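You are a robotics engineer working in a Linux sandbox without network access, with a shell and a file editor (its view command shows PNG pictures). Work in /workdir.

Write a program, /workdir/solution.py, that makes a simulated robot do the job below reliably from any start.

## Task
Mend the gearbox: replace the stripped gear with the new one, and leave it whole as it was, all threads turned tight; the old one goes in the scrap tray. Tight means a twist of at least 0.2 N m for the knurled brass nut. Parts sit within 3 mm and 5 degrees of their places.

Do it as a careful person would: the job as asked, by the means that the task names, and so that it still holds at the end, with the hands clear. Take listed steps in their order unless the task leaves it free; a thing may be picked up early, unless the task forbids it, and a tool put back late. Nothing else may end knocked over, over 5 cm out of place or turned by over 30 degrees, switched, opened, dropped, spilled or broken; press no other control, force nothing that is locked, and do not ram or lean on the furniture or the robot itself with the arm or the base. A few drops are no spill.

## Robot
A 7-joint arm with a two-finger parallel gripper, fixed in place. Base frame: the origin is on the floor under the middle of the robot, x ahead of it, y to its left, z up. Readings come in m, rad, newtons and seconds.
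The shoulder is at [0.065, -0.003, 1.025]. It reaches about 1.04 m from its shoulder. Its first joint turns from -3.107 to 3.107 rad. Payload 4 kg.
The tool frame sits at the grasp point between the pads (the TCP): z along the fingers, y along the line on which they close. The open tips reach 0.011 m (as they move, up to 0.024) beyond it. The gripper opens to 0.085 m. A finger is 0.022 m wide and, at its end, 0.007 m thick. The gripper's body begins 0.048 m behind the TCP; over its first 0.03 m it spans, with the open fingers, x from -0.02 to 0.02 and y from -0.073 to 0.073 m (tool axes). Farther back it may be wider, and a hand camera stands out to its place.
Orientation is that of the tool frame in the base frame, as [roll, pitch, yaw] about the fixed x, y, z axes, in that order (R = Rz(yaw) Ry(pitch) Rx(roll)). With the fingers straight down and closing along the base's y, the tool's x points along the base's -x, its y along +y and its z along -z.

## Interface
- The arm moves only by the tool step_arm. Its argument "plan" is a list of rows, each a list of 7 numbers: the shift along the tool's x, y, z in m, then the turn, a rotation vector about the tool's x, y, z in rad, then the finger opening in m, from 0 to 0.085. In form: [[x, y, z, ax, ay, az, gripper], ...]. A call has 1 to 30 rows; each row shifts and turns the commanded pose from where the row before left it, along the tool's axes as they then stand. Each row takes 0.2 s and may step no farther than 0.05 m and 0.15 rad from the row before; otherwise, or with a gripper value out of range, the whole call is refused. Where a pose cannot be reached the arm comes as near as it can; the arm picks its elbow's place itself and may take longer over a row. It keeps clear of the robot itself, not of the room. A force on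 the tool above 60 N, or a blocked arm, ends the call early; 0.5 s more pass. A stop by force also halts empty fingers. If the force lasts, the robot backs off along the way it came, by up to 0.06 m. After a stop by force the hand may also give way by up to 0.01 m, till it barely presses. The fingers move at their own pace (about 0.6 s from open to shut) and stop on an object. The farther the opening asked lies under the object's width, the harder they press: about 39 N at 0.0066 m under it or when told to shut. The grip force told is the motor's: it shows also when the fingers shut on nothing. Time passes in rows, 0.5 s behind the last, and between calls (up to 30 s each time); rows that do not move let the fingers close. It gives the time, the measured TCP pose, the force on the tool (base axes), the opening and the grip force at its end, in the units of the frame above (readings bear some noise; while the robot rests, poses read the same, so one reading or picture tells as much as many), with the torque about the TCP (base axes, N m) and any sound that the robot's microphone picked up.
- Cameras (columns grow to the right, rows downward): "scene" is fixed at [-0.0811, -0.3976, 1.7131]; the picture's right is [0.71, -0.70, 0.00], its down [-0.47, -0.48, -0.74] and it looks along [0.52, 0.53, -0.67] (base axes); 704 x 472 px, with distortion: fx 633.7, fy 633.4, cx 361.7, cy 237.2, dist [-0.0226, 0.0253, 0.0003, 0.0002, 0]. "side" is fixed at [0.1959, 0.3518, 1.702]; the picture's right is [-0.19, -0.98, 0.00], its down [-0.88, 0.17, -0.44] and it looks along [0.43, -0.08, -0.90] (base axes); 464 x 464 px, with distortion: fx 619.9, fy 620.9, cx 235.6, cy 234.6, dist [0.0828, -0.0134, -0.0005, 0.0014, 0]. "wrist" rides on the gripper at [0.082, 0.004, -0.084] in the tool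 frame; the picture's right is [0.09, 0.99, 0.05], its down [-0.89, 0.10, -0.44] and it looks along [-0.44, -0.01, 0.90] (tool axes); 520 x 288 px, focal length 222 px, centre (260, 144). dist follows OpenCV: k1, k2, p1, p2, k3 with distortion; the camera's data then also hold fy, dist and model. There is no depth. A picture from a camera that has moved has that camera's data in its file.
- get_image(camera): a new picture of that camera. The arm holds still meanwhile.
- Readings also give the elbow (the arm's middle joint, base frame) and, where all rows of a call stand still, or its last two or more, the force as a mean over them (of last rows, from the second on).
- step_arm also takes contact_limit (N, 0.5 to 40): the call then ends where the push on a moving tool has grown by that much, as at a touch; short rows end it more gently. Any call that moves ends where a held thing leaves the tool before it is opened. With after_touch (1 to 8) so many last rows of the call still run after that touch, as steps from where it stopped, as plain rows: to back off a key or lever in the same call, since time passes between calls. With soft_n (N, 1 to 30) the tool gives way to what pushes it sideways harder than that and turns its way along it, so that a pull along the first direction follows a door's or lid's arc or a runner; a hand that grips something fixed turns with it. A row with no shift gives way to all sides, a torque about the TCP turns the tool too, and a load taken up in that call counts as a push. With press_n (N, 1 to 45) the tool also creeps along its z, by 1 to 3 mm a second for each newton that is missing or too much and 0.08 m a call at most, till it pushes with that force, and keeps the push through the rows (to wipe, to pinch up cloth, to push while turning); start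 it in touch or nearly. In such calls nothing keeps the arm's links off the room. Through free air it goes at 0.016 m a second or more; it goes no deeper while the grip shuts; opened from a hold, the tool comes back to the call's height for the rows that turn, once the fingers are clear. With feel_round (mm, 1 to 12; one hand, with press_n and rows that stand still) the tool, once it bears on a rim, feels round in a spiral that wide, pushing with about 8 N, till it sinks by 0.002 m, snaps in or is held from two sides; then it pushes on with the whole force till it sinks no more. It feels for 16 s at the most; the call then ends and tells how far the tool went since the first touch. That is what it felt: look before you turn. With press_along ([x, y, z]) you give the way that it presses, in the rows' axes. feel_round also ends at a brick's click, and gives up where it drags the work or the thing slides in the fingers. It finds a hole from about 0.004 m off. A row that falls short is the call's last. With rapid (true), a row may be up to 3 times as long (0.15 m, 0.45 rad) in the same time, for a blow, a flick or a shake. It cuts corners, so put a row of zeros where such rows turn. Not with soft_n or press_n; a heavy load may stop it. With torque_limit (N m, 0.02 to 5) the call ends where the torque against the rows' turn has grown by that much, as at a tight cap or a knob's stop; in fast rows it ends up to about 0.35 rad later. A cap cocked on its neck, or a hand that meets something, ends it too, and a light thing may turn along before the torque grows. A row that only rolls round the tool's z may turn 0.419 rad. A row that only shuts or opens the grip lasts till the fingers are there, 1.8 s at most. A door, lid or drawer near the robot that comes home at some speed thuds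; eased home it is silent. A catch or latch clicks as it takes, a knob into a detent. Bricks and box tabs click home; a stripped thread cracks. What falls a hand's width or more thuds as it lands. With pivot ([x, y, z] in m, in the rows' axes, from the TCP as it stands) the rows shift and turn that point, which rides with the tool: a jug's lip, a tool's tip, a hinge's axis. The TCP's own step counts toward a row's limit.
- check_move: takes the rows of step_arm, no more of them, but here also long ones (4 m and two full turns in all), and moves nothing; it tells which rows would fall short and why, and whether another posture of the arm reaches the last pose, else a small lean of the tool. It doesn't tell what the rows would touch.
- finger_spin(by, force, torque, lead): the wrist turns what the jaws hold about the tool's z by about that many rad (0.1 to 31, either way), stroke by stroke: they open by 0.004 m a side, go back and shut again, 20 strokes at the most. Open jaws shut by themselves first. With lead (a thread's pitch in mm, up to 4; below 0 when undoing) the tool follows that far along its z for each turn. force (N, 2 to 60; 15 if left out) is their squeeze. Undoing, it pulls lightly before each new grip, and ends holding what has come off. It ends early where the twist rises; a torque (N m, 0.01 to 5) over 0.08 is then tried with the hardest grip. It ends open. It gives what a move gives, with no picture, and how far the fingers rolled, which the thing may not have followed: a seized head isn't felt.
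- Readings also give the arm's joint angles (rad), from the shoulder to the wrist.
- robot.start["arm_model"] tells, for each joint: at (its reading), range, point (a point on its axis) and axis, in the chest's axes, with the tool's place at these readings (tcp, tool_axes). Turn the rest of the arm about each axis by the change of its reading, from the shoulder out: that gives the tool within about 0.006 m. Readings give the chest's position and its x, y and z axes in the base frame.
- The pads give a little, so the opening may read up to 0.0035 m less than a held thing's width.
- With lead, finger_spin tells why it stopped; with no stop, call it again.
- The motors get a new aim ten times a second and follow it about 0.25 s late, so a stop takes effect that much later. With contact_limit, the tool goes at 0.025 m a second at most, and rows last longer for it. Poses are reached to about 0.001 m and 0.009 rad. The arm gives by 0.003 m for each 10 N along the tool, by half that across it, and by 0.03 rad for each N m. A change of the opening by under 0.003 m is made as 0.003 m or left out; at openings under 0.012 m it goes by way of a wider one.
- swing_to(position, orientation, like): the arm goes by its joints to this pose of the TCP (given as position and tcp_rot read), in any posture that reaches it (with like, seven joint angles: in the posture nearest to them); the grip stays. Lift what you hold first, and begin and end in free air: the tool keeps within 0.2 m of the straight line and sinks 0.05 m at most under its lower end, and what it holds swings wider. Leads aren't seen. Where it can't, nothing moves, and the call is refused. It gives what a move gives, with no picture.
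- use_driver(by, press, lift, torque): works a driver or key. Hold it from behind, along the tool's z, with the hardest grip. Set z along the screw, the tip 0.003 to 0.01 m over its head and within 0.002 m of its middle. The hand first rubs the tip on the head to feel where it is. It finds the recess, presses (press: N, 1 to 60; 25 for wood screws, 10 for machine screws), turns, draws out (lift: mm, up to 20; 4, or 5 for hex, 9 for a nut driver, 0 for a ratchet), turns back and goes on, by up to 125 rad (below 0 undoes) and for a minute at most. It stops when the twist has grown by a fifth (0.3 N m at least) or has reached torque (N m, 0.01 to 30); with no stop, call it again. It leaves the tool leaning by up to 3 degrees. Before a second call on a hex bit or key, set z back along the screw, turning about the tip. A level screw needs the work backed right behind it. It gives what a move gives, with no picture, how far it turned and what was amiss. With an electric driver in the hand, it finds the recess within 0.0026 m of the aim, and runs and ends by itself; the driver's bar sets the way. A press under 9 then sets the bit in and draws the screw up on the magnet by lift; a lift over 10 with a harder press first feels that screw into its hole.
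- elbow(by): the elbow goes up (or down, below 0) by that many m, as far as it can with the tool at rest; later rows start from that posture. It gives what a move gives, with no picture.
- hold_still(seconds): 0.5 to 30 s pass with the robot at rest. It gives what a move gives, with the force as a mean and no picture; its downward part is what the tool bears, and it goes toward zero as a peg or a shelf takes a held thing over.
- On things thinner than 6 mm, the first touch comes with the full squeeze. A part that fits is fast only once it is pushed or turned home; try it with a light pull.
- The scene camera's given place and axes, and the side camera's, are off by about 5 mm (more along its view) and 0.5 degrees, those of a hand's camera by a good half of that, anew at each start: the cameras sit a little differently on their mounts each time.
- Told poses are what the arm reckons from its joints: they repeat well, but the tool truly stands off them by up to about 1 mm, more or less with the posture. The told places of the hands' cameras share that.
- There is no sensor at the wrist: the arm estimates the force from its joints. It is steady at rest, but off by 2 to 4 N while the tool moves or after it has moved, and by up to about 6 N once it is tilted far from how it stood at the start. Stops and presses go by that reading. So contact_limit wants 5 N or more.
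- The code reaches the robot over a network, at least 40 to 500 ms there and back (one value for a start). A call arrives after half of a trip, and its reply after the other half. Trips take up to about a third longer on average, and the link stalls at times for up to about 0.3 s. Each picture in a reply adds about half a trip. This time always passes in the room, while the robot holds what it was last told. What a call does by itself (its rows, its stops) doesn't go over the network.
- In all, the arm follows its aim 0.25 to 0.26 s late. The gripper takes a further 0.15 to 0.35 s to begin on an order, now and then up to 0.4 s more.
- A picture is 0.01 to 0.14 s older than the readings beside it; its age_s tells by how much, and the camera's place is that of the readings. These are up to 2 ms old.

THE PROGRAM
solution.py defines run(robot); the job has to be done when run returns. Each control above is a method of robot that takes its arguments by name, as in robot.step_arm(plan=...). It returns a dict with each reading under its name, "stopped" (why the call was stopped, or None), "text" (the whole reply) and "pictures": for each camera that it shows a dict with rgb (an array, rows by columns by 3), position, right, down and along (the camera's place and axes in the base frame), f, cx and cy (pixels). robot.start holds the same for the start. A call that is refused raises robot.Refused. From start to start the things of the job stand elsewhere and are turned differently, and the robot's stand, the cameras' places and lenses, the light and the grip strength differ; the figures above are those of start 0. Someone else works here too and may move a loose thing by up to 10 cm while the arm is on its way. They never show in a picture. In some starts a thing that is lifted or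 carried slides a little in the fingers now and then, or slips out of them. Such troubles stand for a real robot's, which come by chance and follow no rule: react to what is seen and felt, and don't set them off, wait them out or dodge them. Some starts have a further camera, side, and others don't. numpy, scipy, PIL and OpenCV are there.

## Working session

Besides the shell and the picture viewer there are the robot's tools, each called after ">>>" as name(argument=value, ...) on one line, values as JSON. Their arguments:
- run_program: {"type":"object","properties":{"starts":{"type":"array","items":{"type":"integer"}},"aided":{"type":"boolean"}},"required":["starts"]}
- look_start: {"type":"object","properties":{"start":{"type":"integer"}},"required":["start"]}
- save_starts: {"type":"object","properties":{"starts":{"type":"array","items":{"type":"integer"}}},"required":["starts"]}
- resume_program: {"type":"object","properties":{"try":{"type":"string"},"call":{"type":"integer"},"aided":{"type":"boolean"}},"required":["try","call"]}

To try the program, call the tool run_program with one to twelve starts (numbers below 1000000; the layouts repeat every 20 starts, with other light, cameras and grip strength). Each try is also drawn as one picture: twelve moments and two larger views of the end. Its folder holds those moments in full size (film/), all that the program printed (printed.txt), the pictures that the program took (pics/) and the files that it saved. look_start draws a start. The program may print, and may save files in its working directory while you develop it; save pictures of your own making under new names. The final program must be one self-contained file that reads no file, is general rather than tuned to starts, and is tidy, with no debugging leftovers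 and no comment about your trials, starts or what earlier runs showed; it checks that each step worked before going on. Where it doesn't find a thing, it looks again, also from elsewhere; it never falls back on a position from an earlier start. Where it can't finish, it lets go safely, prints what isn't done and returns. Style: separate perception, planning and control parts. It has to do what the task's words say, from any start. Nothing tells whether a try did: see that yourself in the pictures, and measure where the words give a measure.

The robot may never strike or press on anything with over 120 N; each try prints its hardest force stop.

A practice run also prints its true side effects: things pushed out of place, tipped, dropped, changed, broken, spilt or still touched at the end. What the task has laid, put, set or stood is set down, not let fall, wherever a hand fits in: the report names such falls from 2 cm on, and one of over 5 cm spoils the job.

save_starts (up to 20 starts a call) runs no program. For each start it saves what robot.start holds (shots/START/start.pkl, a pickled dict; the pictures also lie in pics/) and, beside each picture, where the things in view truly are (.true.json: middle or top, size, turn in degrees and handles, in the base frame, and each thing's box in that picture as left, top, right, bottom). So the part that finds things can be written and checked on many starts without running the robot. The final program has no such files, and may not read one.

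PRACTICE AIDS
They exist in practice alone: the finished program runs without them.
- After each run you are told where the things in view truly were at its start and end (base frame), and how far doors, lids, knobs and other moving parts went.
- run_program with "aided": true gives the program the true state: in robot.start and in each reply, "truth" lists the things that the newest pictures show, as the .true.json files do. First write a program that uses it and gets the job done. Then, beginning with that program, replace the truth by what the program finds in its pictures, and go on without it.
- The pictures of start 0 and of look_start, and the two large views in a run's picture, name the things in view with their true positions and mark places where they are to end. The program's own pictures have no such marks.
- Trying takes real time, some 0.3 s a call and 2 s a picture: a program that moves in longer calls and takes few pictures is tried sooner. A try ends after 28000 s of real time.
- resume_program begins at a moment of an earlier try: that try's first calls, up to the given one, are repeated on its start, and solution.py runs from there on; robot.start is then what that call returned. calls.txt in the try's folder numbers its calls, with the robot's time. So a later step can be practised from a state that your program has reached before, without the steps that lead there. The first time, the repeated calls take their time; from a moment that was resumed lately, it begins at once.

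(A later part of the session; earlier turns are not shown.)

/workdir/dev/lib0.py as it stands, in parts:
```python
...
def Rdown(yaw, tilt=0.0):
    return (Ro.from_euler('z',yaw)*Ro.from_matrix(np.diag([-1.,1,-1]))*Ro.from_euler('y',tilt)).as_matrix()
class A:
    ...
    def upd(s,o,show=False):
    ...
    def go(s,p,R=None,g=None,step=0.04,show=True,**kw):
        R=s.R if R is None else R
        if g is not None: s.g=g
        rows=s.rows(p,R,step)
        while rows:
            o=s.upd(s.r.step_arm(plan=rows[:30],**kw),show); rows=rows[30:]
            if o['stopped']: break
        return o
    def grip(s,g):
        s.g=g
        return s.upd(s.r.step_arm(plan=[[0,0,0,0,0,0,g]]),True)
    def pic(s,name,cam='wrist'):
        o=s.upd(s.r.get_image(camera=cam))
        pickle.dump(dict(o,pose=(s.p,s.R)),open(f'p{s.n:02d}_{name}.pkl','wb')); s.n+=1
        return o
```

```bash
cd /workdir; head -c 1200 $(ls -d runs/* | tail -1)/printed.txt
```

```text
OFF 0.002
>> 348.2 [0.5565, 0.3028, 0.8391] [3.141, -0.002, 3.044] F [1.0, -0.9, 0.1] Mz 0.05 w 0.0243 21.9 {} stopped in row 9: FORCE'
   T [0.557, 0.303, 0.82] -136.0 0 [0.813, 0.827]
>> 353.8 [0.5575, 0.303, 0.8391] [-3.136, 0.0, 0.642] F [0.3, 0.0, 4.5] Mz -0.09 w 0.0243 21.5 {} 
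   T [0.557, 0.303, 0.82] 86.0 0 [0.813, 0.827]
>> 358.3 [0.5574, 0.3027, 0.8391] [3.141, -0.002, -1.759] F [1.6, -0.8, 3.5] Mz -0.04 w 0.0243 22.3 {} 
   T [0.557, 0.303, 0.82] -51.0 0 [0.813, 0.827]
[0.871, 0.899, 0.654, 1.285, -0.55, 1.136, -1.932]
>> 361.7 [0.556, 0.3029, 0.8436] [3.141, -0.002, -1.759] F [0.5, 0.6, -2.1] Mz 0.07 w 0.0243 21.5 {} 
   T [0.556, 0.303, 0.825] -51.0 0 [0.817, 0.832]
OFF 0.001
>> 369.4 [0.5556, 0.3023, 0.8387] [-3.142, -0.004, 3.035] F [1.5, 0.9, 0.3] Mz -0.03 w 0.0243 21.7 {} stopped in row 9: FORCE'
   T [0.556, 0.302, 0.82] -137.0 0 [0.813, 0.827]
>> 371.6 [0.5557, 0.3021, 0.8387] [3.136, 0.0, 3.006] F [0.3, -0.1, 5.5] Mz -0.1 w 0.0243 21.3 {'out of reach, approached as far as the arm can': 'row 6 (row 6: joint 7 at its end (1 is at the shoulder); short by 0.0 m and 0.175 rad)'} 
   T [0.556, 0.302, 0.82] -138.0 1 [0.813, 0.827]
>> 372.9 [0.5558, 0.3025, 0.8386] [3.
```

```bash
cd /workdir
cat dev/lib0.py > solution.py; cat >> solution.py <<'E'
def run(robot):
    a=A(robot); a.g=0.019
    def T(n='knurled brass nut'):
        a.pic('n'); t=a.truth[n]; print('   T',t['centre'],t['yaw'],t['tilt'],t['foot_top_z'],a.last['joint angles'])
    S=np.array([0.5541,0.303,0]); yaw=np.radians(2)
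    R0=Rdown(-1.5)
    a.go([a.p[0],a.p[1],0.846],show=False)
    a.go(S+[0,0,0.846],R0,show=False)
    a.go(S+[0,0,0.82],R0,step=0.001,contact_limit=5); T()
    a.upd(robot.step_arm(plan=[[0,0,0,0,0,0,a.g]]*3+[[0,0,0,0,0,0.2,a.g]]*6,press_n=5),True); T()
    for k in range(5):
        o=a.upd(robot.finger_spin(by=31.0,force=20,lead=1.0,torque=0.35),True); T()
        if o['stopped']: print(o['text'][-200:]); break
    a.grip(0.0)
    for k in range(6):
        a.upd(robot.step_arm(plan=[[0,0,0,0,0,0.005,a.g]]*4+[[0,0,0,0,0,0,a.g]]*2),True)
    T()
E
```

```text
(no output)
```

>>> resume_program(try="runs/007_start0", call=143, aided=true)

```text
start 0: the program ran to its end; ended at 526 s after 20 calls; force stops 0; side effects: gd nut is still touched; picture: runs/009_start0/film.png
truly, at the start (base frame, m): output gear middle [0.556, 0.26, 0.78], turned -88.0 degrees; new gear middle [0.478, 0.107, 0.748], turned 82.0 degrees; bearing bridge middle [0.554, 0.311, 0.796], turned -88.0 degrees; knurled brass nut middle [0.554, 0.303, 0.81], turned 148.0 degrees; stripped gear middle [0.554, 0.303, 0.78], turned -88.0 degrees; scrap tray top [0.445, 0.222, 0.742], turned 143.0 degrees; scrap tray middle [0.445, 0.222, 0.749], turned 143.0 degrees
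truly, at the end (base frame, m): output gear middle [0.556, 0.26, 0.78], turned -89.0 degrees; new gear middle [0.555, 0.303, 0.78], turned 64.0 degrees; bearing bridge middle [0.554, 0.31, 0.796], turned -89.0 degrees; knurled brass nut middle [0.554, 0.303, 0.808], turned -98.0 degrees; stripped gear middle [0.445, 0.223, 0.752], turned -94.0 degrees; scrap tray top [0.445, 0.222, 0.742], turned 143.0 degrees; scrap tray middle [0.445, 0.222, 0.749], turned 143.0 degrees; leaflet middle [0.83, 0.311, 0.872], turned -103.0 degrees; red lamp middle [0.545, -0.027, 0.751], turned -45.0 degrees; square pillar middle [0.655, -0.036, 0.805], turned -129.0 degrees; pillar stand middle [0.655, -0.036, 0.748], turned -129.0 degrees; knurled nut middle [0.509, -0.088, 0.746], turned -36.0 degrees
>> 347.1 [0.5543, 0.3036, 0.833] [3.14, -0.004, 1.643] F [0.9, 1.3, -0.2] Mz 0.19 w 0.0243 21.3 {} stopped in row 17: FORCE'
   T [0.554, 0.303, 0.814] 143.0 0 [0.807, 0.821] [0.48, 0.841, -0.127, 1.285, 0.108, 1.019, 1.019]
>> 350.4 [0.5545, 0.3035, 0.8327] [-3.138, -0.004, 0.44] F [1.4, 1.2, 4.8] Mz 0.05 w 0.0243 21.7 {} 
   T [0.554, 0.303, 0.814] 74.0 0 [0.806, 0.821] [0.632, 0.834, 0.162, 1.293, -0.145, 1.021, -0.005]
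>> 413.9 [0.5543, 0.3034, 0.8302] [-3.133, 0.012, -2.709] F [1.1, -0.3, -0.6] Mz -0.1 w 0.0372 0.1 {'fingers rolled': 15.708, 'strokes': 6} 
   T [0.554, 0.303, 0.811] -108.0 0 [0.804, 0.818] [0.906, 0.911, 0.7, 1.323, -0.595, 1.107, -2.852]
>> 485.9 [0.5545, 0.3036, 0.83] [-3.128, 0.007, -2.719] F [0.8, 1.5, -0.4] Mz -0.08 w 0.0365 0.1 {'fingers rolled': 15.708, 'strokes': 6} 
   T [0.554, 0.303, 0.809] 70.0 0 [0.801, 0.816] [0.904, 0.913, 0.693, 1.312, -0.583, 1.112, -2.873]
>> 512.8 [0.5542, 0.3042, 0.8293] [-3.138, -0.007, -1.414] F [2.0, -1.2, 0.4] Mz -0.11 w 0.0376 0.1 {'fingers rolled': 2.496, 'strokes': 3} the twist at the wrist rose to the torque asked for
   T [0.554, 0.303, 0.808] -95.0 0 [0.801, 0.816] [0.749, 0.857, 0.375, 1.299, -0.318, 1.044, -1.745]
8]
chest position: [-0.0, -0.0001, 1.0248]
chest axes: [[1.0, 0.0, 0.0], [0.0, 1.0, 0.0], [0.0, 0.0, 1.0]]
fingers rolled: 2.496
strokes: 3
stopped: the twist at the wrist rose to the torque asked for
>> 514.3 [0.5542, 0.3042, 0.8293] [-3.138, -0.007, -1.414] F [1.4, -1.6, 1.0] Mz -0.13 w 0.0243 38.8 {} 
>> 516.2 [0.5542, 0.3042, 0.8293] [-3.138, -0.009, -1.424] F [2.9, -1.5, 0.2] Mz 0.15 w 0.0243 38.3 {} 
>> 518.1 [0.5542, 0.3043, 0.8293] [-3.14, -0.007, -1.441] F [1.1, -0.9, -0.6] Mz 0.24 w 0.0243 38.9 {} 
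>> 520.0 [0.5542, 0.3043, 0.8293] [-3.14, -0.007, -1.459] F [2.2, -0.5, -0.5] Mz 0.21 w 0.0243 38.8 {} 
>> 521.9 [0.5543, 0.3044, 0.8293] [-3.14, -0.007, -1.48] F [0.9, 0.4, -1.0] Mz 0.38 w 0.0243 38.9 {} 
>> 523.7 [0.5543, 0.3044, 0.8293] [3.141, -0.007, -1.499] F [-0.1, 0.2, 0.3] Mz 0.49 w 0.0243 39.2 {} 
>> 525.6 [0.5543, 0.3044, 0.8293] [3.141, -0.007, -1.519] F [1.8, -0.1, -0.5] Mz 0.28 w 0.0247 38.6 {} 
   T [0.554, 0.303, 0.808] -98.0 0 [0.801, 0.816] [0.759, 0.862, 0.401, 1.293, -0.34, 1.054, -1.834]
```

```bash
cd /workdir; head -c 700 $(ls -d runs/* | tail -1)/printed.txt
```

```text
>> 347.1 [0.5543, 0.3036, 0.833] [3.14, -0.004, 1.643] F [0.9, 1.3, -0.2] Mz 0.19 w 0.0243 21.3 {} stopped in row 17: FORCE'
   T [0.554, 0.303, 0.814] 143.0 0 [0.807, 0.821] [0.48, 0.841, -0.127, 1.285, 0.108, 1.019, 1.019]
>> 350.4 [0.5545, 0.3035, 0.8327] [-3.138, -0.004, 0.44] F [1.4, 1.2, 4.8] Mz 0.05 w 0.0243 21.7 {} 
   T [0.554, 0.303, 0.814] 74.0 0 [0.806, 0.821] [0.632, 0.834, 0.162, 1.293, -0.145, 1.021, -0.005]
>> 413.9 [0.5543, 0.3034, 0.8302] [-3.133, 0.012, -2.709] F [1.1, -0.3, -0.6] Mz -0.1 w 0.0372 0.1 {'fingers rolled': 15.708, 'strokes': 6} 
   T [0.554, 0.303, 0.811] -108.0 0 [0.804, 0.818] [0.906, 0.911, 0.7, 1.323, -0.595, 1.107, -2.852]
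>> 485.9 [0.5545, 0.3036, 0.83]
```

```bash
cd /workdir
cat dev/lib0.py > solution.py; cat >> solution.py <<'E'
def run(robot):
    a=A(robot); a.g=0.085
    R=Rdown(-np.pi/2); P=np.array([0.6,0.2,1.0]); az=np.arctan2(P[1],P[0]-.06)
    try:
        o=a.upd(robot.swing_to(position=list(P),orientation=list(Ro.from_matrix(R).as_euler('xyz')),like=[az,0.7,0,1.1,0,1.3,np.pi/2-az]),True)
        print(o['joint angles'])
    except robot.Refused as e:
        print('refused',e); return
    def mv(d,n,**kw):
        nonlocal P
        d=np.array(d)/1000; P=P+d
        o=a.upd(robot.step_arm(plan=[[*(R.T@d/n),0,0,0,a.g]]*n,**kw))
        print(np.round(d*1000,1),'e',np.round(1000*(a.p-P),1),np.round(1000*Ro.from_matrix(a.R@R.T).as_rotvec()),o['wrist_force'][2],o['moment'][2],o['stopped'] or '')
    mv([0,0,-100],3)
    T=P.copy()
    for k in range(3): mv([0,0,-4],3)
    mv([0,0,0],3)
    for k in range(3):
        d=(T-a.p)*1000; mv([d[0],d[1],-3],3)
    for k in range(4): mv([0.3,0,0],1)
    for k in range(4): mv([0,0.3,0],1)
E
```

```text
(no output)
```

>>> run_program(starts=[4,5,6], aided=true)

```text
start 4: the program ran to its end; ended at 26 s after 17 calls; force stops 0; side effects: none; picture: runs/010_start4/film.png
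truly, at the start (base frame, m): output gear middle [0.648, 0.286, 0.776], turned -87.0 degrees; new gear middle [0.565, 0.056, 0.746], turned 67.0 degrees; bearing bridge middle [0.646, 0.334, 0.791], turned -87.0 degrees; knurled brass nut middle [0.646, 0.327, 0.803], turned 18.0 degrees; stripped gear middle [0.646, 0.327, 0.776], turned -87.0 degrees; scrap tray top [0.66, 0.162, 0.74], turned 168.0 degrees; knurled nut middle [0.51, -0.068, 0.743], turned -120.0 degrees; red lamp middle [0.632, -0.096, 0.749], turned -80.0 degrees; square pillar middle [0.729, -0.082, 0.803], turned -124.0 degrees; crossbar middle [0.534, -0.307, 0.746], turned -93.0 degrees; pillar stand middle [0.729, -0.082, 0.746], turned -124.0 degrees; scrap tray middle [0.66, 0.162, 0.747], turned 168.0 degrees; gate foot middle [0.702, -0.257, 0.754], turned -107.0 degrees
truly, at the end (base frame, m): output gear middle [0.648, 0.286, 0.776], turned -87.0 degrees; new gear middle [0.565, 0.056, 0.746], turned 67.0 degrees; bearing bridge middle [0.646, 0.334, 0.791], turned -87.0 degrees; knurled brass nut middle [0.646, 0.327, 0.803], turned 18.0 degrees; stripped gear middle [0.646, 0.327, 0.776], turned -87.0 degrees; scrap tray top [0.66, 0.162, 0.74], turned 168.0 degrees; scrap tray middle [0.66, 0.162, 0.747], turned 168.0 degrees; knurled nut middle [0.51, -0.068, 0.743], turned -120.0 degrees; leaflet middle [0.879, 0.371, 0.874], turned -86.0 degrees; square pillar middle [0.729, -0.082, 0.803], turned -124.0 degrees; red lamp middle [0.632, -0.096, 0.749], turned -80.0 degrees; pillar stand middle [0.729, -0.082, 0.746], turned -124.0 degrees
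>> 10.6 [0.6, 0.1999, 1.0] [-3.14, 0.0, 1.565] F [-1.1, -0.4, 2.2] Mz 0.17 w 0.0851 0.0 {} 
[0.333, 0.682, -0.04, 1.023, 0.026, 1.438, 1.197]
[   0.    0. -100.] e [ 0.1 -0.4  0.1] [-1.  4.  3.] 3.2 0.1 
[ 0.  0. -4.] e [0.2 0.  0.5] [-0.  2.  3.] 3.3 0.22 
[ 0.  0. -4.] e [ 0.  -0.1  0.2] [-0.  2.  3.] 1.9 0.14 
[ 0.  0. -4.] e [0.1 0.  0.5] [-0.  4.  3.] 2.6 0.11 
[0. 0. 0.] e [0.2 0.1 0.7] [-0.  2.  3.] 2.6 0.11 
[-0.2 -0.1 -3. ] e [0.3 0.1 0.2] [-0.  4.  3.] 2.6 0.04 
[-0.1  0.  -3. ] e [0.2 0.1 0.3] [-0.  2.  3.] 2.5 0.14 
[ 0.1  0.  -3. ] e [ 0.  -0.1  0.6] [-0.  2.  3.] 2.0 0.12 
[0.3 0.  0. ] e [-0.3 -0.1  0.6] [-0.  2.  3.] 2.1 0.1 
[0.3 0.  0. ] e [-0.6 -0.1  0.7] [-0.  2.  3.] 2.1 0.1 
[0.3 0.  0. ] e [-0.1  0.4  0.6] [-0.  2.  3.] 1.8 0.09 
[0.3 0.  0. ] e [-0.5  0.3  0.7] [-0.  2.  3.] 1.8 0.09 
[0.  0.3 0. ] e [-0.5  0.1  0.8] [-0.  2.  3.] 1.8 0.09 
[0.  0.3 0. ] e [-0.5 -0.2  0.7] [-0.  2.  3.] 1.9 0.09 
[0.  0.3 0. ] e [-0.4 -0.5  0.7] [-0.  2.  3.] 1.9 0.09 
[0.  0.3 0. ] e [0.3 0.7 0.8] [-0.  2.  3.] 2.3 0.02

start 5: the program ran to its end; ended at 28 s after 17 calls; force stops 0; side effects: none; picture: runs/010_start5/film.png
truly, at the start (base frame, m): output gear middle [0.685, 0.081, 0.777], turned -93.0 degrees; new gear middle [0.568, 0.038, 0.746], turned 123.0 degrees; bearing bridge middle [0.688, 0.129, 0.792], turned -93.0 degrees; knurled brass nut middle [0.688, 0.122, 0.804], turned -93.0 degrees; stripped gear middle [0.688, 0.122, 0.777], turned -93.0 degrees; scrap tray top [0.749, -0.04, 0.74], turned 39.0 degrees; knurled nut middle [0.517, -0.229, 0.743], turned -108.0 degrees; red lamp middle [0.58, -0.24, 0.747], turned -110.0 degrees; scrap tray middle [0.749, -0.04, 0.747], turned 39.0 degrees; square pillar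 middle [0.768, -0.249, 0.803], turned -37.0 degrees; pillar stand middle [0.768, -0.249, 0.746], turned -37.0 degrees; crossbar middle [0.529, -0.422, 0.746], turned -79.0 degrees
truly, at the end (base frame, m): output gear middle [0.685, 0.081, 0.777], turned -93.0 degrees; new gear middle [0.568, 0.038, 0.746], turned 123.0 degrees; bearing bridge middle [0.688, 0.129, 0.792], turned -93.0 degrees; knurled brass nut middle [0.688, 0.122, 0.804], turned -93.0 degrees; stripped gear middle [0.688, 0.122, 0.777], turned -93.0 degrees; scrap tray top [0.749, -0.04, 0.74], turned 39.0 degrees; scrap tray middle [0.749, -0.04, 0.747], turned 39.0 degrees; leaflet middle [0.977, 0.092, 0.862], turned -89.0 degrees
>> 12.0 [0.6003, 0.2001, 1.0004] [3.142, 0.003, 1.566] F [1.0, -0.5, -0.6] Mz 0.09 w 0.0851 0.0 {} 
[0.332, 0.682, -0.047, 1.023, 0.033, 1.438, 1.194]
[   0.    0. -100.] e [-0.1  0.5  0.6] [-3.  0. -5.] 0.1 0.04 
[ 0.  0. -4.] e [ 0.  -0.5 -0.2] [-3.  0. -5.] 0.4 0.15 
[ 0.  0. -4.] e [ 0.  -0.4  0.2] [-3.  0. -5.] 0.5 0.24 
[ 0.  0. -4.] e [-0.1 -0.5 -0.2] [-3.  0. -5.] -0.4 0.24 
[0. 0. 0.] e [-0.1 -0.5 -0.1] [-3.  0. -5.] -0.3 0.25 
[ 0.1  0.5 -3. ] e [0.3 0.3 0.3] [-2. -2. -5.] 0.3 0.3 
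[-0.4 -0.8 -3. ] e [0.3 0.2 0.7] [-3.  0. -5.] -0.5 0.27 
[ 0.   0.1 -3. ] e [0.5 0.1 0.1] [-3.  0. -5.] -0.8 0.26 
[0.3 0.  0. ] e [0.3 0.1 0.2] [-3.  0. -5.] -0.8 0.26 
[0.3 0.  0. ] e [0.  0.1 0.3] [-3.  0. -5.] -0.7 0.27 
[0.3 0.  0. ] e [-0.3  0.1  0.2] [-3.  0. -5.] -0.7 0.27 
[0.3 0.  0. ] e [ 0.2 -0.2  0.3] [-3.  0. -5.] -1.1 0.2 
[0.  0.3 0. ] e [ 0.2 -0.4  0.3] [-3.  0. -5.] -1.1 0.2 
[0.  0.3 0. ] e [ 0.2 -0.7  0.4] [-3.  0. -5.] -1.0 0.2 
[0.  0.3 0. ] e [ 0.4 -0.   0.1] [-3.  0. -5.] -0.8 0.14 
[0.  0.3 0. ] e [ 0.4 -0.5  0.1] [-3.  0. -5.] -0.8 0.14

start 6: the program ran to its end; ended at 29 s after 17 calls; force stops 0; side effects: none; picture: runs/010_start6/film.png
truly, at the start (base frame, m): output gear middle [0.675, 0.163, 0.778], turned -90.0 degrees; new gear middle [0.793, 0.134, 0.746], turned 161.0 degrees; bearing bridge middle [0.675, 0.213, 0.794], turned -90.0 degrees; knurled brass nut middle [0.675, 0.205, 0.806], turned -178.0 degrees; stripped gear middle [0.675, 0.205, 0.778], turned -90.0 degrees; scrap tray top [0.704, 0.0, 0.74], turned -59.0 degrees; knurled nut middle [0.571, -0.135, 0.743], turned -75.0 degrees; red lamp middle [0.639, -0.12, 0.749], turned -40.0 degrees; scrap tray middle [0.704, 0.0, 0.746], turned -59.0 degrees
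truly, at the end (base frame, m): output gear middle [0.675, 0.163, 0.778], turned -90.0 degrees; new gear middle [0.793, 0.134, 0.746], turned 161.0 degrees; bearing bridge middle [0.675, 0.213, 0.794], turned -90.0 degrees; knurled brass nut middle [0.675, 0.205, 0.806], turned -178.0 degrees; stripped gear middle [0.675, 0.205, 0.778], turned -90.0 degrees; scrap tray top [0.704, 0.0, 0.74], turned -59.0 degrees; scrap tray middle [0.704, 0.0, 0.746], turned -59.0 degrees; red lamp middle [0.639, -0.12, 0.749], turned -40.0 degrees; knurled nut middle [0.571, -0.135, 0.743], turned -75.0 degrees; leaflet middle [0.993, 0.19, 0.873], turned -84.0 degrees; square pillar middle [0.797, -0.163, 0.803], turned -54.0 degrees; pillar stand middle [0.797, -0.163, 0.746], turned -54.0 degrees
>> 6.8 [0.6, 0.2001, 0.9998] [-3.14, -0.002, 1.573] F [-2.2, -0.7, 0.6] Mz 0.2 w 0.085 0.1 {} 
[0.351, 0.681, 0.002, 1.025, -0.003, 1.436, 1.223]
[   0.    0. -100.] e [ 0.1 -0.2  0.6] [-0.  2.  2.] 0.0 0.03 
[ 0.  0. -4.] e [ 0.4 -0.1 -0.3] [2. 2. 2.] -0.3 0.13 
[ 0.  0. -4.] e [0.5 0.  0.2] [2. 2. 2.] 0.6 0.19 
[ 0.  0. -4.] e [0.  0.1 0.3] [2. 2. 2.] 0.6 0.16 
[0. 0. 0.] e [0.1 0.  0.4] [2. 2. 2.] 0.5 0.16 
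[-0.1  0.  -3. ] e [0.1 0.1 0.6] [2. 2. 2.] 2.0 0.13 
[ 0.  -0.1 -3. ] e [0.2 0.4 0. ] [2. 2. 2.] 1.9 0.28 
[-0.1 -0.3 -3. ] e [0.  0.3 0.4] [2. 2. 2.] 1.9 0.25 
[0.3 0.  0. ] e [-0.2  0.4  0.4] [2. 2. 2.] 1.8 0.27 
[0.3 0.  0. ] e [ 0.3 -0.7  0.4] [2. 2. 2.] 1.7 0.13 
[0.3 0.  0. ] e [-0.1 -0.5  0.4] [2. 2. 2.] 1.9 0.13 
[0.3 0.  0. ] e [0.3 0.5 0.3] [2. 2. 2.] 1.3 0.18 
[0.  0.3 0. ] e [0.3 0.2 0.4] [2. 2. 2.] 1.4 0.17 
[0.  0.3 0. ] e [ 0.3 -0.1  0.4] [2. 2. 2.] 1.3 0.17 
[0.  0.3 0. ] e [ 0.3 -0.5  0.4] [2. 2. 2.] 1.3 0.17 
[0.  0.3 0. ] e [0.2 0.9 0.5] [2. 2. 3.] 1.2 0.1
```

```bash
cd /workdir && mkdir -p dev/src
cat > dev/arm0.py <<'E'
import numpy as np, cv2
from scipy.spatial.transform import Rotation
UP = np.array([0.0, 0.0, 1.0])
FINGERS_DOWN = np.diag([-1.0, 1.0, -1.0])
def turn(v): return Rotation.from_rotvec(v).as_matrix()
def wrap(a, period=2*np.pi): return (a + period/2) % period - period/2
def attitude(yaw, lean): return turn(lean) @ turn(yaw*UP) @ FINGERS_DOWN
class Arm:
    def __init__(self, robot):
        self.robot = robot
        self.opening = 0.085
        self.hip = np.array(robot.start['arm_model']['point'][0][:2])
        self._read(robot.start); self._adopt()
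    def _read(self, reply):
        self.reply = reply
        self.position = np.array(reply['position'], float)
        self.axes = Rotation.from_euler('xyz', reply['tcp_rot']).as_matrix()
        self.width = reply['gripper_width']
        self.joints = np.array(reply['joint angles'], float)
        return reply
    def azimuth(self, p): return np.arctan2(p[1]-self.hip[1], p[0]-self.hip[0])
    def _adopt(self):
        axis = np.cross(-UP, self.axes[:,2]); n=np.linalg.norm(axis)
        self.lean = axis/max(n,1e-9)*np.arctan2(n,-self.axes[2,2])
        level = turn(-self.lean) @ self.axes @ FINGERS_DOWN
        guess = self.joints[6]-np.pi+self.azimuth(self.position)
        self.yaw = guess+wrap(np.arctan2(level[1,0],level[0,0])-guess)
        self.aim = self.position.copy()
    def swing(self, p, yaw, lean=np.zeros(3)):
        az=self.azimuth(p)
        self._read(self.robot.swing_to(position=[float(v) for v in p], orientation=Rotation.from_matrix(attitude(yaw,lean)).as_euler('xyz').tolist(), like=[float(az),0.8,0,1.2,0,1.15,float(np.pi-az+yaw)]))
        self.aim,self.yaw,self.lean=np.array(p,float),yaw,np.array(lean,float)
    def move(self, p=None, yaw=None, lean=None, opening=None, step=0.035, roll=0.14, **options):
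        p=self.aim if p is None else np.array(p,float); yaw=self.yaw if yaw is None else yaw; lean=self.lean if lean is None else np.array(lean,float)
        if opening is not None: self.opening=float(opening)
        p0,y0,l0=self.aim,self.yaw,self.lean
        n=max(1,int(np.ceil(max(np.linalg.norm(p-p0)/step,(abs(yaw-y0)+np.linalg.norm(lean-l0))/roll))))
        Rs=[attitude(y0+(yaw-y0)*k/n,l0+(lean-l0)*k/n) for k in range(n+1)]
        rows=[[*(a.T@(p-p0)/n).tolist(),*Rotation.from_matrix(a.T@b).as_rotvec().tolist(),self.opening] for a,b in zip(Rs,Rs[1:])]
        for k in range(0,n,30):
            o=self._read(self.robot.step_arm(plan=rows[k:k+30],**options))
            if o['stopped'] or 'out of reach' in o['text']: break
        if 'out of reach' in o['text'] or 'feel_round' in options: self._adopt()
        elif o['stopped']:
            d=p-p0
            if "row's line" in o['stopped'] and d@d>1e-8:
                t=(self.position-p0)@d/(d@d); self.aim=p0+t*d; t=np.clip(t,0,1); self.yaw=y0+(yaw-y0)*t; self.lean=l0+(lean-l0)*t
            else: self._adopt()
        else:
            self.aim,self.yaw,self.lean=p.copy(),yaw,lean
            if 'press_n' in options: self.aim[2]=self.position[2]-0.0003*options['press_n']
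        return o
    def height(self,z,**o): return self.move([*self.aim[:2],z],**o)
    def grip(self,w): return self.move(opening=w)
E
cat > dev/debug.py <<'E'


import pickle as _pickle, sys as _sys, time as _time
class _Log:
    def __init__(s, robot):
        s.r=robot; s.start=robot.start; s.Refused=robot.Refused; s.n=0; s.k=0; s.last=robot.start; s.f=open('log.txt','w'); s.tag=None
        _pickle.dump(robot.start,open('start.pkl','wb'))
    def note(s,*a):
        print('  #',*a,file=s.f); s.f.flush()
    def __getattr__(s,name):
        def call(**kw):
            try: o=getattr(s.r,name)(**kw)
            except s.Refused as e:
                s.k+=1; print(s.k,name,'REFUSED',e,file=s.f); s.f.flush(); raise
            s.k+=1
            fr=_sys._getframe(1); st=[]
            while fr and fr.f_code.co_name not in('run',): st.append(fr.f_code.co_name); fr=fr.f_back
            if name=='get_image':
                tag=s.tag or (st[1] if len(st)>1 else 'x'); s.tag=None
                d=dict(o,reading={k:v for k,v in s.last.items() if k not in('pictures','truth')},stack=st,call=s.k)
                d['pictures']={c:dict(p,rgb=None,png=cv2.imencode('.png',p['rgb'])[1]) for c,p in o['pictures'].items()}
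                _pickle.dump(d,open(f'p{s.n:03d}_{tag}.pkl','wb'))
                tr=' '.join(f"{t['name'].split()[0]}{t['centre']}y{t['yaw']:.0f}t{t['tilt']}" for t in o.get('truth') or [] if 'centre' in t and t['name'] in('new gear','bearing bridge','knurled brass nut','stripped gear') and np.linalg.norm(np.array(t['centre'])-s.last['position'])<0.06)
                print(s.k,'PIC',s.n,tag,kw['camera'],tr,file=s.f); s.n+=1
            elif 'position' in o:
                s.last=o
                ex={k:v for k,v in o.items() if k not in ('stopped','text','time_s','position','tcp_rot','wrist_force','moment','gripper_width','grip_force','joint angles','elbow','chest position','chest axes','truth','pictures','arm_model','mean force') and not k.startswith('joints allow') and not k.startswith('stopped')}
                stop=(o['stopped'] or '').replace("the force on the tool changed by as much as was asked; the commanded pose now lies on the row's line, as far along as the tool got",'TOUCH')
                print(s.k,o['time_s'],name if name!='step_arm' else '','<'.join(st[1:3]),{k:(round(v,3) if isinstance(v,float) else v) for k,v in kw.items() if k not in('plan','position','orientation','like')} or '',o['position'],o['tcp_rot'],'F',o['wrist_force'],'M',o['moment'][2],'w',o['gripper_width'],o['grip_force'],ex or '',stop,file=s.f)
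            s.f.flush()
            return o
        return call
_run=run
def run(robot):
    global LOG
    LOG=_Log(robot); t=_time.time(); c=_time.process_time()
    _run(LOG)
    print('real %.0f cpu %.0f'%(_time.time()-t,_time.process_time()-c))
E
cat > dev/aided.py <<'E'
NUT,BR,OLD,NEW,TRAY='knurled brass nut','bearing bridge','stripped gear','new gear','scrap tray'
class Quit(Exception): pass
def run(robot):
    try: job(robot)
    except Quit as e: print('QUIT',e)
def job(robot):
    a=Arm(robot); T={}
    def upd(o):
        for t in o.get('truth') or []:
            if 'centre' in t:
                t=dict(t,centre=np.array(t['centre'])); old=T.get(t['name'])
                if old is not None and t['name']!=held[0] and np.linalg.norm(old['centre']-t['centre'])>0.012: print('MOVED',t['name'],old['centre'],t['centre'],old['yaw'],t['yaw'],t['tilt'],'call',robot.k)
                T[t['name']]=t
    held=[None]
    def pic(tag,cam='wrist'):
        robot.tag=tag; upd(robot.get_image(camera=cam))
    upd(robot.start)
    w=robot.start['pictures']['wrist']; Rc=a.axes.T@np.array([w['right'],w['down'],w['along']]).T; tc=a.axes.T@(w['position']-a.position)
    def stand(target,z,yaw,v=-0.15):
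        R=attitude(yaw,np.zeros(3)); ray=R@Rc@[0,v,1]; off=R@tc
        cam=target-ray*(target[2]-z-off[2])/ray[2]
        p=cam-off; r=p[:2]-a.hip; m=np.sqrt(0.725**2-(z+0.31-1.025)**2)
        if np.linalg.norm(r)>m: p[:2]=a.hip+r*m/np.linalg.norm(r)
        return p
    S=(T[NUT]['centre']+T[OLD]['centre'])/2; s=T[BR]['size'][0]/0.122; Y=np.radians(T[BR]['yaw']); zb=T[BR]['foot_top_z'][1]; zt=zb-0.063*s
    ax=np.array([np.cos(Y),np.sin(Y),0]); sd=np.cross(UP,ax); HI=zb+0.062
    at=lambda p,z: np.array([p[0],p[1],z])
    a.swing(stand(at(S,zt)+[-0.04,0.1,0],0.97,Y,0),Y); pic('survey')
    a.move(stand(at(S,zt)+[-0.04,-0.15,0],0.97,Y,0)); pic('survey'); pic('scene','scene')
    a.move(at(S,zb+0.11)+0.03*ax-0.04*sd); pic('cal')
    a.move(at(S,zb+0.06)+0.04*sd+0.01*ax); pic('cal')
    a.move(at(S,zb+0.06)+0.025*sd,Y+1.1); pic('cal')
    a.move(at(S,zb+0.06)-0.025*sd,Y-1.6); pic('cal')
    a.swing(at(S,zb+0.06),Y); pic('cal')
    a.grip(0); a.height(zb+0.02,step=0.002,contact_limit=6); pic('touch'); print('tip',a.position[2]-T[NUT]['foot_top_z'][1])
    ztouch=a.position[2]
    a.height(ztouch+0.01); a.grip(0.04); a.height(ztouch-0.0115*s,contact_limit=8); pic('nutopen')
    held[0]=NUT
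    for k in range(6):
        o=a._read(robot.finger_spin(by=-31.0,force=40,lead=-1.0)); a._adopt()
        if o['stopped'] and 'come off' in o['stopped']: break
    else: raise Quit('nut stuck')
    a.opening=0.015
    a.height(HI,step=0.006); a.swing(at(S,HI),Y); pic('heldnut')
    def spot(points,r):
        best=None
        for dx in np.arange(-0.1,0.03,0.01):
            for dy in np.arange(-0.25,0.25,0.01):
                p=at(S,zt)+[dx,dy,0]; ok=np.linalg.norm(p[:2]-a.hip)<0.68
                for q in points:
                    q=p+q*ax; d=q-S
                    ok&=np.hypot(max(abs(d@ax)-0.085,0),max(abs(d@sd)-0.04,0))>r
                    for n in (NUT,NEW,TRAY):
                        if n in T and n!=held[0]: ok&=np.linalg.norm((q-T[n]['centre'])[:2])>r+T[n]['size'][0]*0.65
                if ok and (best is None or np.hypot(dx*2,dy)<best[0]): best=(np.hypot(dx*2,dy),p)
        return best[1]
    def rel(n,tag):
        d=a.axes.T@(T[n]['centre']-a.position); robot.note('REL',tag,np.round(d*1000,1),T[n]['tilt'],a.width)
        if np.linalg.norm(d)>0.04 or a.width<0.016:
            print('DROPPED',n,tag,T[n]['centre'],T[n]['tilt'],'call',robot.k); return None
        if abs(d[0])>0.002 or T[n]['tilt']>2 or d[2]>0.0265: print('SLID',n,tag,np.round(d*1000,1),T[n]['tilt'],'call',robot.k)
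        return a.axes@d
    def pick(n,tag):
        held[0]=None
        a.height(max(HI,a.aim[2]),lean=np.zeros(3)); pic('scene','scene')
        for k in range(3):
            c=T[n]['centre'].copy()
            a.move(stand(c,HI,Y),Y,opening=0.085); pic('far'+tag)
            if np.linalg.norm(c-T[n]['centre'])>0.01: continue
            a.move(stand(c,c[2]+0.06,Y,-0.05)); pic('near'+tag)
            if np.linalg.norm(c-T[n]['centre'])<0.003: break
            a.height(HI)
        if T[n]['tilt']>8 and not (n==NUT and T[n]['tilt']>172): raise Quit('tilted %s %s'%(n,T[n]))
        yaw=Y
        if n==BR:
            yaw=np.radians(T[n]['yaw']); c=c+0.0078*s*np.array([np.cos(yaw),np.sin(yaw),0])
        z=T[n]['foot_top_z'][0]+0.0255+(0.0095*s if n in(OLD,NEW) else 0)
        a.move(at(c,z+0.025),yaw,opening=0.045); pic('over'+tag)
        if 'out of reach' in a.reply['text']: raise Quit('reach')
        a.height(z,contact_limit=8); a.grip(0.01); held[0]=n; pic('grip'+tag); rel(n,'grip')
        a.height(HI,step=0.01); pic('held'+tag)
        if rel(n,'lift') is None: pick(n,tag)
    def put(n,p,zlow,tag):
        while True:
            a.move(at(p,HI),Y); pic('held'+tag)
            if rel(n,'carry') is not None:
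                a.height(zlow+0.015); a.height(zlow-0.01,step=0.002,contact_limit=6); pic('down'+tag)
                if rel(n,'down') is not None: break
            if n!=OLD: held[0]=None; return
            pick(n,tag)
        a.grip(0.045); a.height(HI); pic('left'+tag); held[0]=None
    def seat(n,zfoot,tag):
        while True:
            pick(n,tag)
            a.move(at(S,HI),Y); a.swing(at(S,HI),Y); pic('held'+tag)
            d=rel(n,'carry')
            if d is None: continue
            if n==BR: d=d+0.0078*s*ax
            if np.linalg.norm(d[:2])>0.0016: a.move(at(S-d,HI))
            a.height(zfoot+0.015,step=0.003,contact_limit=6); pic('in'+tag)
            if rel(n,'in') is None: continue
            for k in range(3):
                print(tag,'left %.0f'%(1000*(T[n]['foot_top_z'][0]-zfoot)),end='; ')
                if T[n]['foot_top_z'][0]<zfoot+0.0018: break
                a._read(robot.step_arm(plan=[[0,0,0,0,0,0,a.opening]]*10,press_n=8,feel_round=3)); a._adopt(); pic('in'+tag)
            else: raise Quit('not in')
            print(); return
    put(NUT,spot([0],0.05),zt+0.026,'nut')
    a.move(at(S,HI),Y,opening=0.085); pic('stud'); a.height(zb+0.035,opening=0.045)
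    a.height(zb+0.015,contact_limit=8); a.grip(0.01); held[0]=BR; pic('gripbridge'); a.height(HI,step=0.005); pic('heldbridge'); rel(BR,'lift')
    put(BR,spot([-0.055,-0.03,0,0.04],0.045),zt+0.025,'bridge')
    a.move(stand(at(S,zb-0.01),HI,Y),Y,opening=0.085); pic('oldgear'); a.move(at(S,HI),opening=0.035)
    a.height(zb+0.004,contact_limit=8); a.grip(0.01); held[0]=OLD; pic('gripold'); a.height(HI+0.005,step=0.005); pic('heldold'); rel(OLD,'lift')
    a.move(stand(T[TRAY]['centre'],HI+0.03,Y,-0.3)); pic('tray')
    put(OLD,T[TRAY]['centre'],zt+0.039,'old')
    seat(NEW,zb-0.031*s,'new'); a.grip(0.035); a.height(HI); a.swing(stand(at(S,zb-0.01),HI,Y),Y); a.grip(0.085); pic('newin')
    seat(BR,zb-0.01*s,'bridge'); a.grip(0.04); a.height(HI); a.swing(at(S,HI),Y); a.grip(0.085); pic('bridgein')
    seat(NUT,zb+0.006,'nut')
    a.move(yaw=a.yaw-1.2,press_n=5)
    for k in range(5):
        o=a._read(robot.finger_spin(by=31.0,force=20,lead=1.0,torque=0.35)); a._adopt(); a.opening=0.04
        if o['stopped']: print(o['stopped']); break
    a.height(HI); a.swing(at(S,HI),Y); a.grip(0.085); pic('done'); a.height(0.95)
    print('nut foot',T[NUT]['foot_top_z'][0],'bridge top',zb, 'nut yaw',T[NUT]['yaw'])
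E
cat dev/arm0.py dev/aided.py dev/debug.py > solution.py
```

```text
(no output)
```

>>> run_program(starts=[1,2,3], aided=true)

```text
start 1: the program ran to its end; ended at 606 s after 144 calls; force stops 0; side effects: none; picture: runs/011_start1/film.png
truly, at the start (base frame, m): output gear middle [0.633, 0.218, 0.777], turned -93.0 degrees; new gear middle [0.628, 0.127, 0.744], turned -61.0 degrees; bearing bridge middle [0.636, 0.27, 0.793], turned -93.0 degrees; knurled brass nut middle [0.635, 0.263, 0.806], turned -93.0 degrees; stripped gear middle [0.635, 0.263, 0.777], turned -93.0 degrees; scrap tray top [0.616, -0.01, 0.738], turned -98.0 degrees
truly, at the end (base frame, m): output gear middle [0.633, 0.218, 0.777], turned -93.0 degrees; new gear middle [0.635, 0.263, 0.777], turned -64.0 degrees; bearing bridge middle [0.636, 0.271, 0.793], turned -93.0 degrees; knurled brass nut middle [0.635, 0.263, 0.806], turned 80.0 degrees; stripped gear middle [0.616, -0.011, 0.748], turned -88.0 degrees; scrap tray top [0.616, -0.01, 0.738], turned -98.0 degrees; leaflet middle [0.843, 0.34, 0.87], turned -92.0 degrees; scrap tray middle [0.616, -0.01, 0.745], turned -98.0 degrees; square pillar middle [0.708, -0.097, 0.801], turned -116.0 degrees; pillar stand middle [0.708, -0.097, 0.744], turned -116.0 degrees; knurled nut middle [0.5, -0.104, 0.741], turned -63.0 degrees
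tip 0.02420000000000011
SLID bearing bridge lift [ 7.2  0.5 18. ] 0 call 45
SLID bearing bridge carry [ 7.1 -0.2 18.1] 0 call 47
SLID bearing bridge down [ 7.4 -0.2 18.7] 0 call 50
new left 0; 
SLID bearing bridge grip [ 8.   0.  20.4] 0 call 105
SLID bearing bridge lift [ 8.  -0.2 21.3] 0 call 107
SLID bearing bridge carry [ 8.1  0.7 20.6] 0 call 110
SLID bearing bridge in [ 8.1  0.3 21.5] 0 call 112
bridge left 0; 
nut left 1; 
the twist at the wrist rose to the torque asked for
nut foot 0.798 bridge top 0.798 nut yaw 80.0
real 425 cpu 1

start 2: the program ran to its end; ended at 690 s after 153 calls; force stops 0; side effects: none; picture: runs/011_start2/film.png
truly, at the start (base frame, m): output gear middle [0.525, 0.186, 0.787], turned -85.0 degrees; new gear middle [0.47, 0.064, 0.754], turned 40.0 degrees; bearing bridge middle [0.52, 0.237, 0.803], turned -85.0 degrees; knurled brass nut middle [0.521, 0.229, 0.815], turned -85.0 degrees; stripped gear middle [0.521, 0.229, 0.787], turned -85.0 degrees; scrap tray top [0.645, 0.102, 0.748], turned -113.0 degrees; scrap tray middle [0.645, 0.102, 0.755], turned -113.0 degrees
truly, at the end (base frame, m): output gear middle [0.525, 0.186, 0.787], turned -86.0 degrees; new gear middle [0.521, 0.23, 0.787], turned 37.0 degrees; bearing bridge middle [0.52, 0.238, 0.803], turned -85.0 degrees; knurled brass nut middle [0.521, 0.229, 0.815], turned -40.0 degrees; stripped gear middle [0.645, 0.102, 0.758], turned -85.0 degrees; scrap tray top [0.645, 0.102, 0.748], turned -113.0 degrees; scrap tray middle [0.645, 0.102, 0.755], turned -113.0 degrees; leaflet middle [0.863, 0.154, 0.876], turned -80.0 degrees; red lamp middle [0.535, -0.092, 0.756], turned -134.0 degrees; square pillar middle [0.617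, -0.169, 0.811], turned -84.0 degrees
tip 0.02440000000000009
SLID bearing bridge lift [ 7.7 -0.1 21.5] 0 call 45
SLID bearing bridge carry [ 8.5 -0.3 21.1] 0 call 47
SLID bearing bridge down [ 7.9 -0.6 20.3] 0 call 50
new left 22; new left -0; 
SLID bearing bridge grip [ 8.   0.1 20.5] 0 call 108
SLID bearing bridge lift [ 8.5 -0.1 21. ] 0 call 110
SLID bearing bridge carry [ 8.2 -0.4 20.5] 0 call 113
SLID bearing bridge in [ 8.   0.3 22.5] 0 call 115
bridge left 0; 
MOVED knurled brass nut [0.521 0.369 0.751] [0.563 0.427 0.751] -84.0 -80.0 0 call 126
nut left -0; 
the twist at the wrist rose to the torque asked for
nut foot 0.808 bridge top 0.808 nut yaw -40.0
real 465 cpu 1

start 3: the program ran to its end; ended at 325 s after 108 calls; force stops 0; side effects: none; picture: runs/011_start3/film.png
truly, at the start (base frame, m): output gear middle [0.622, 0.335, 0.782], turned -85.0 degrees; new gear middle [0.664, 0.195, 0.751], turned 97.0 degrees; bearing bridge middle [0.618, 0.385, 0.798], turned -85.0 degrees; knurled brass nut middle [0.618, 0.378, 0.811], turned 26.0 degrees; stripped gear middle [0.618, 0.378, 0.782], turned -85.0 degrees; scrap tray top [0.534, 0.348, 0.744], turned -84.0 degrees; scrap tray middle [0.534, 0.348, 0.751], turned -84.0 degrees
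truly, at the end (base frame, m): output gear middle [0.622, 0.335, 0.782], turned -85.0 degrees; new gear middle [0.618, 0.378, 0.782], turned 97.0 degrees; bearing bridge middle [0.542, 0.602, 0.745], turned -84.0 degrees; knurled brass nut middle [0.588, 0.238, 0.748], turned -160.0 degrees; stripped gear middle [0.535, 0.348, 0.754], turned -85.0 degrees; scrap tray top [0.534, 0.348, 0.744], turned -84.0 degrees; scrap tray middle [0.534, 0.348, 0.751], turned -84.0 degrees; leaflet middle [0.878, 0.422, 0.869], turned -89.0 degrees
tip 0.023800000000000043
SLID bearing bridge lift [ 6.8  0.6 19.8] 0 call 44
SLID bearing bridge carry [ 7.3 -0.4 19.2] 0 call 46
SLID bearing bridge down [ 6.8 -0.5 19. ] 0 call 49
MOVED leaflet [0.878 0.422 0.869] [ 0.986 -0.145  0.869] -89.0 -66.0 0 call 74
MOVED leaflet [ 0.986 -0.145  0.869] [0.878 0.422 0.869] -66.0 -89.0 0 call 76
MOVED leaflet [0.878 0.422 0.869] [ 0.986 -0.145  0.869] -89.0 -66.0 0 call 76
MOVED leaflet [ 0.986 -0.145  0.869] [0.878 0.422 0.869] -66.0 -89.0 0 call 78
new left -0; 
MOVED bearing bridge [0.518 0.505 0.745] [0.528 0.546 0.745] -85.0 -84.0 0 call 99
MOVED bearing bridge [0.528 0.546 0.745] [0.542 0.602 0.745] -84.0 -84.0 0 call 102
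QUIT reach
real 248 cpu 1
```

```bash
df -h /workdir | tail -1
```

```text
/dev/vda        252G  1.6G   80G   2% /
```

```bash
cd /workdir && sed -i "s/if abs(d\[0\])>0.002 or/if abs(d[0]-0.0078*(n==BR))>0.002 or/; s/if old is not None and t\['name'\]!=held\[0\]/if old is not None and t['name'] not in(held[0],'leaflet','knurled nut','square pillar','pillar stand')/" dev/aided.py && cat dev/arm0.py dev/aided.py dev/debug.py > solution.py
```

```text
(no output)
```

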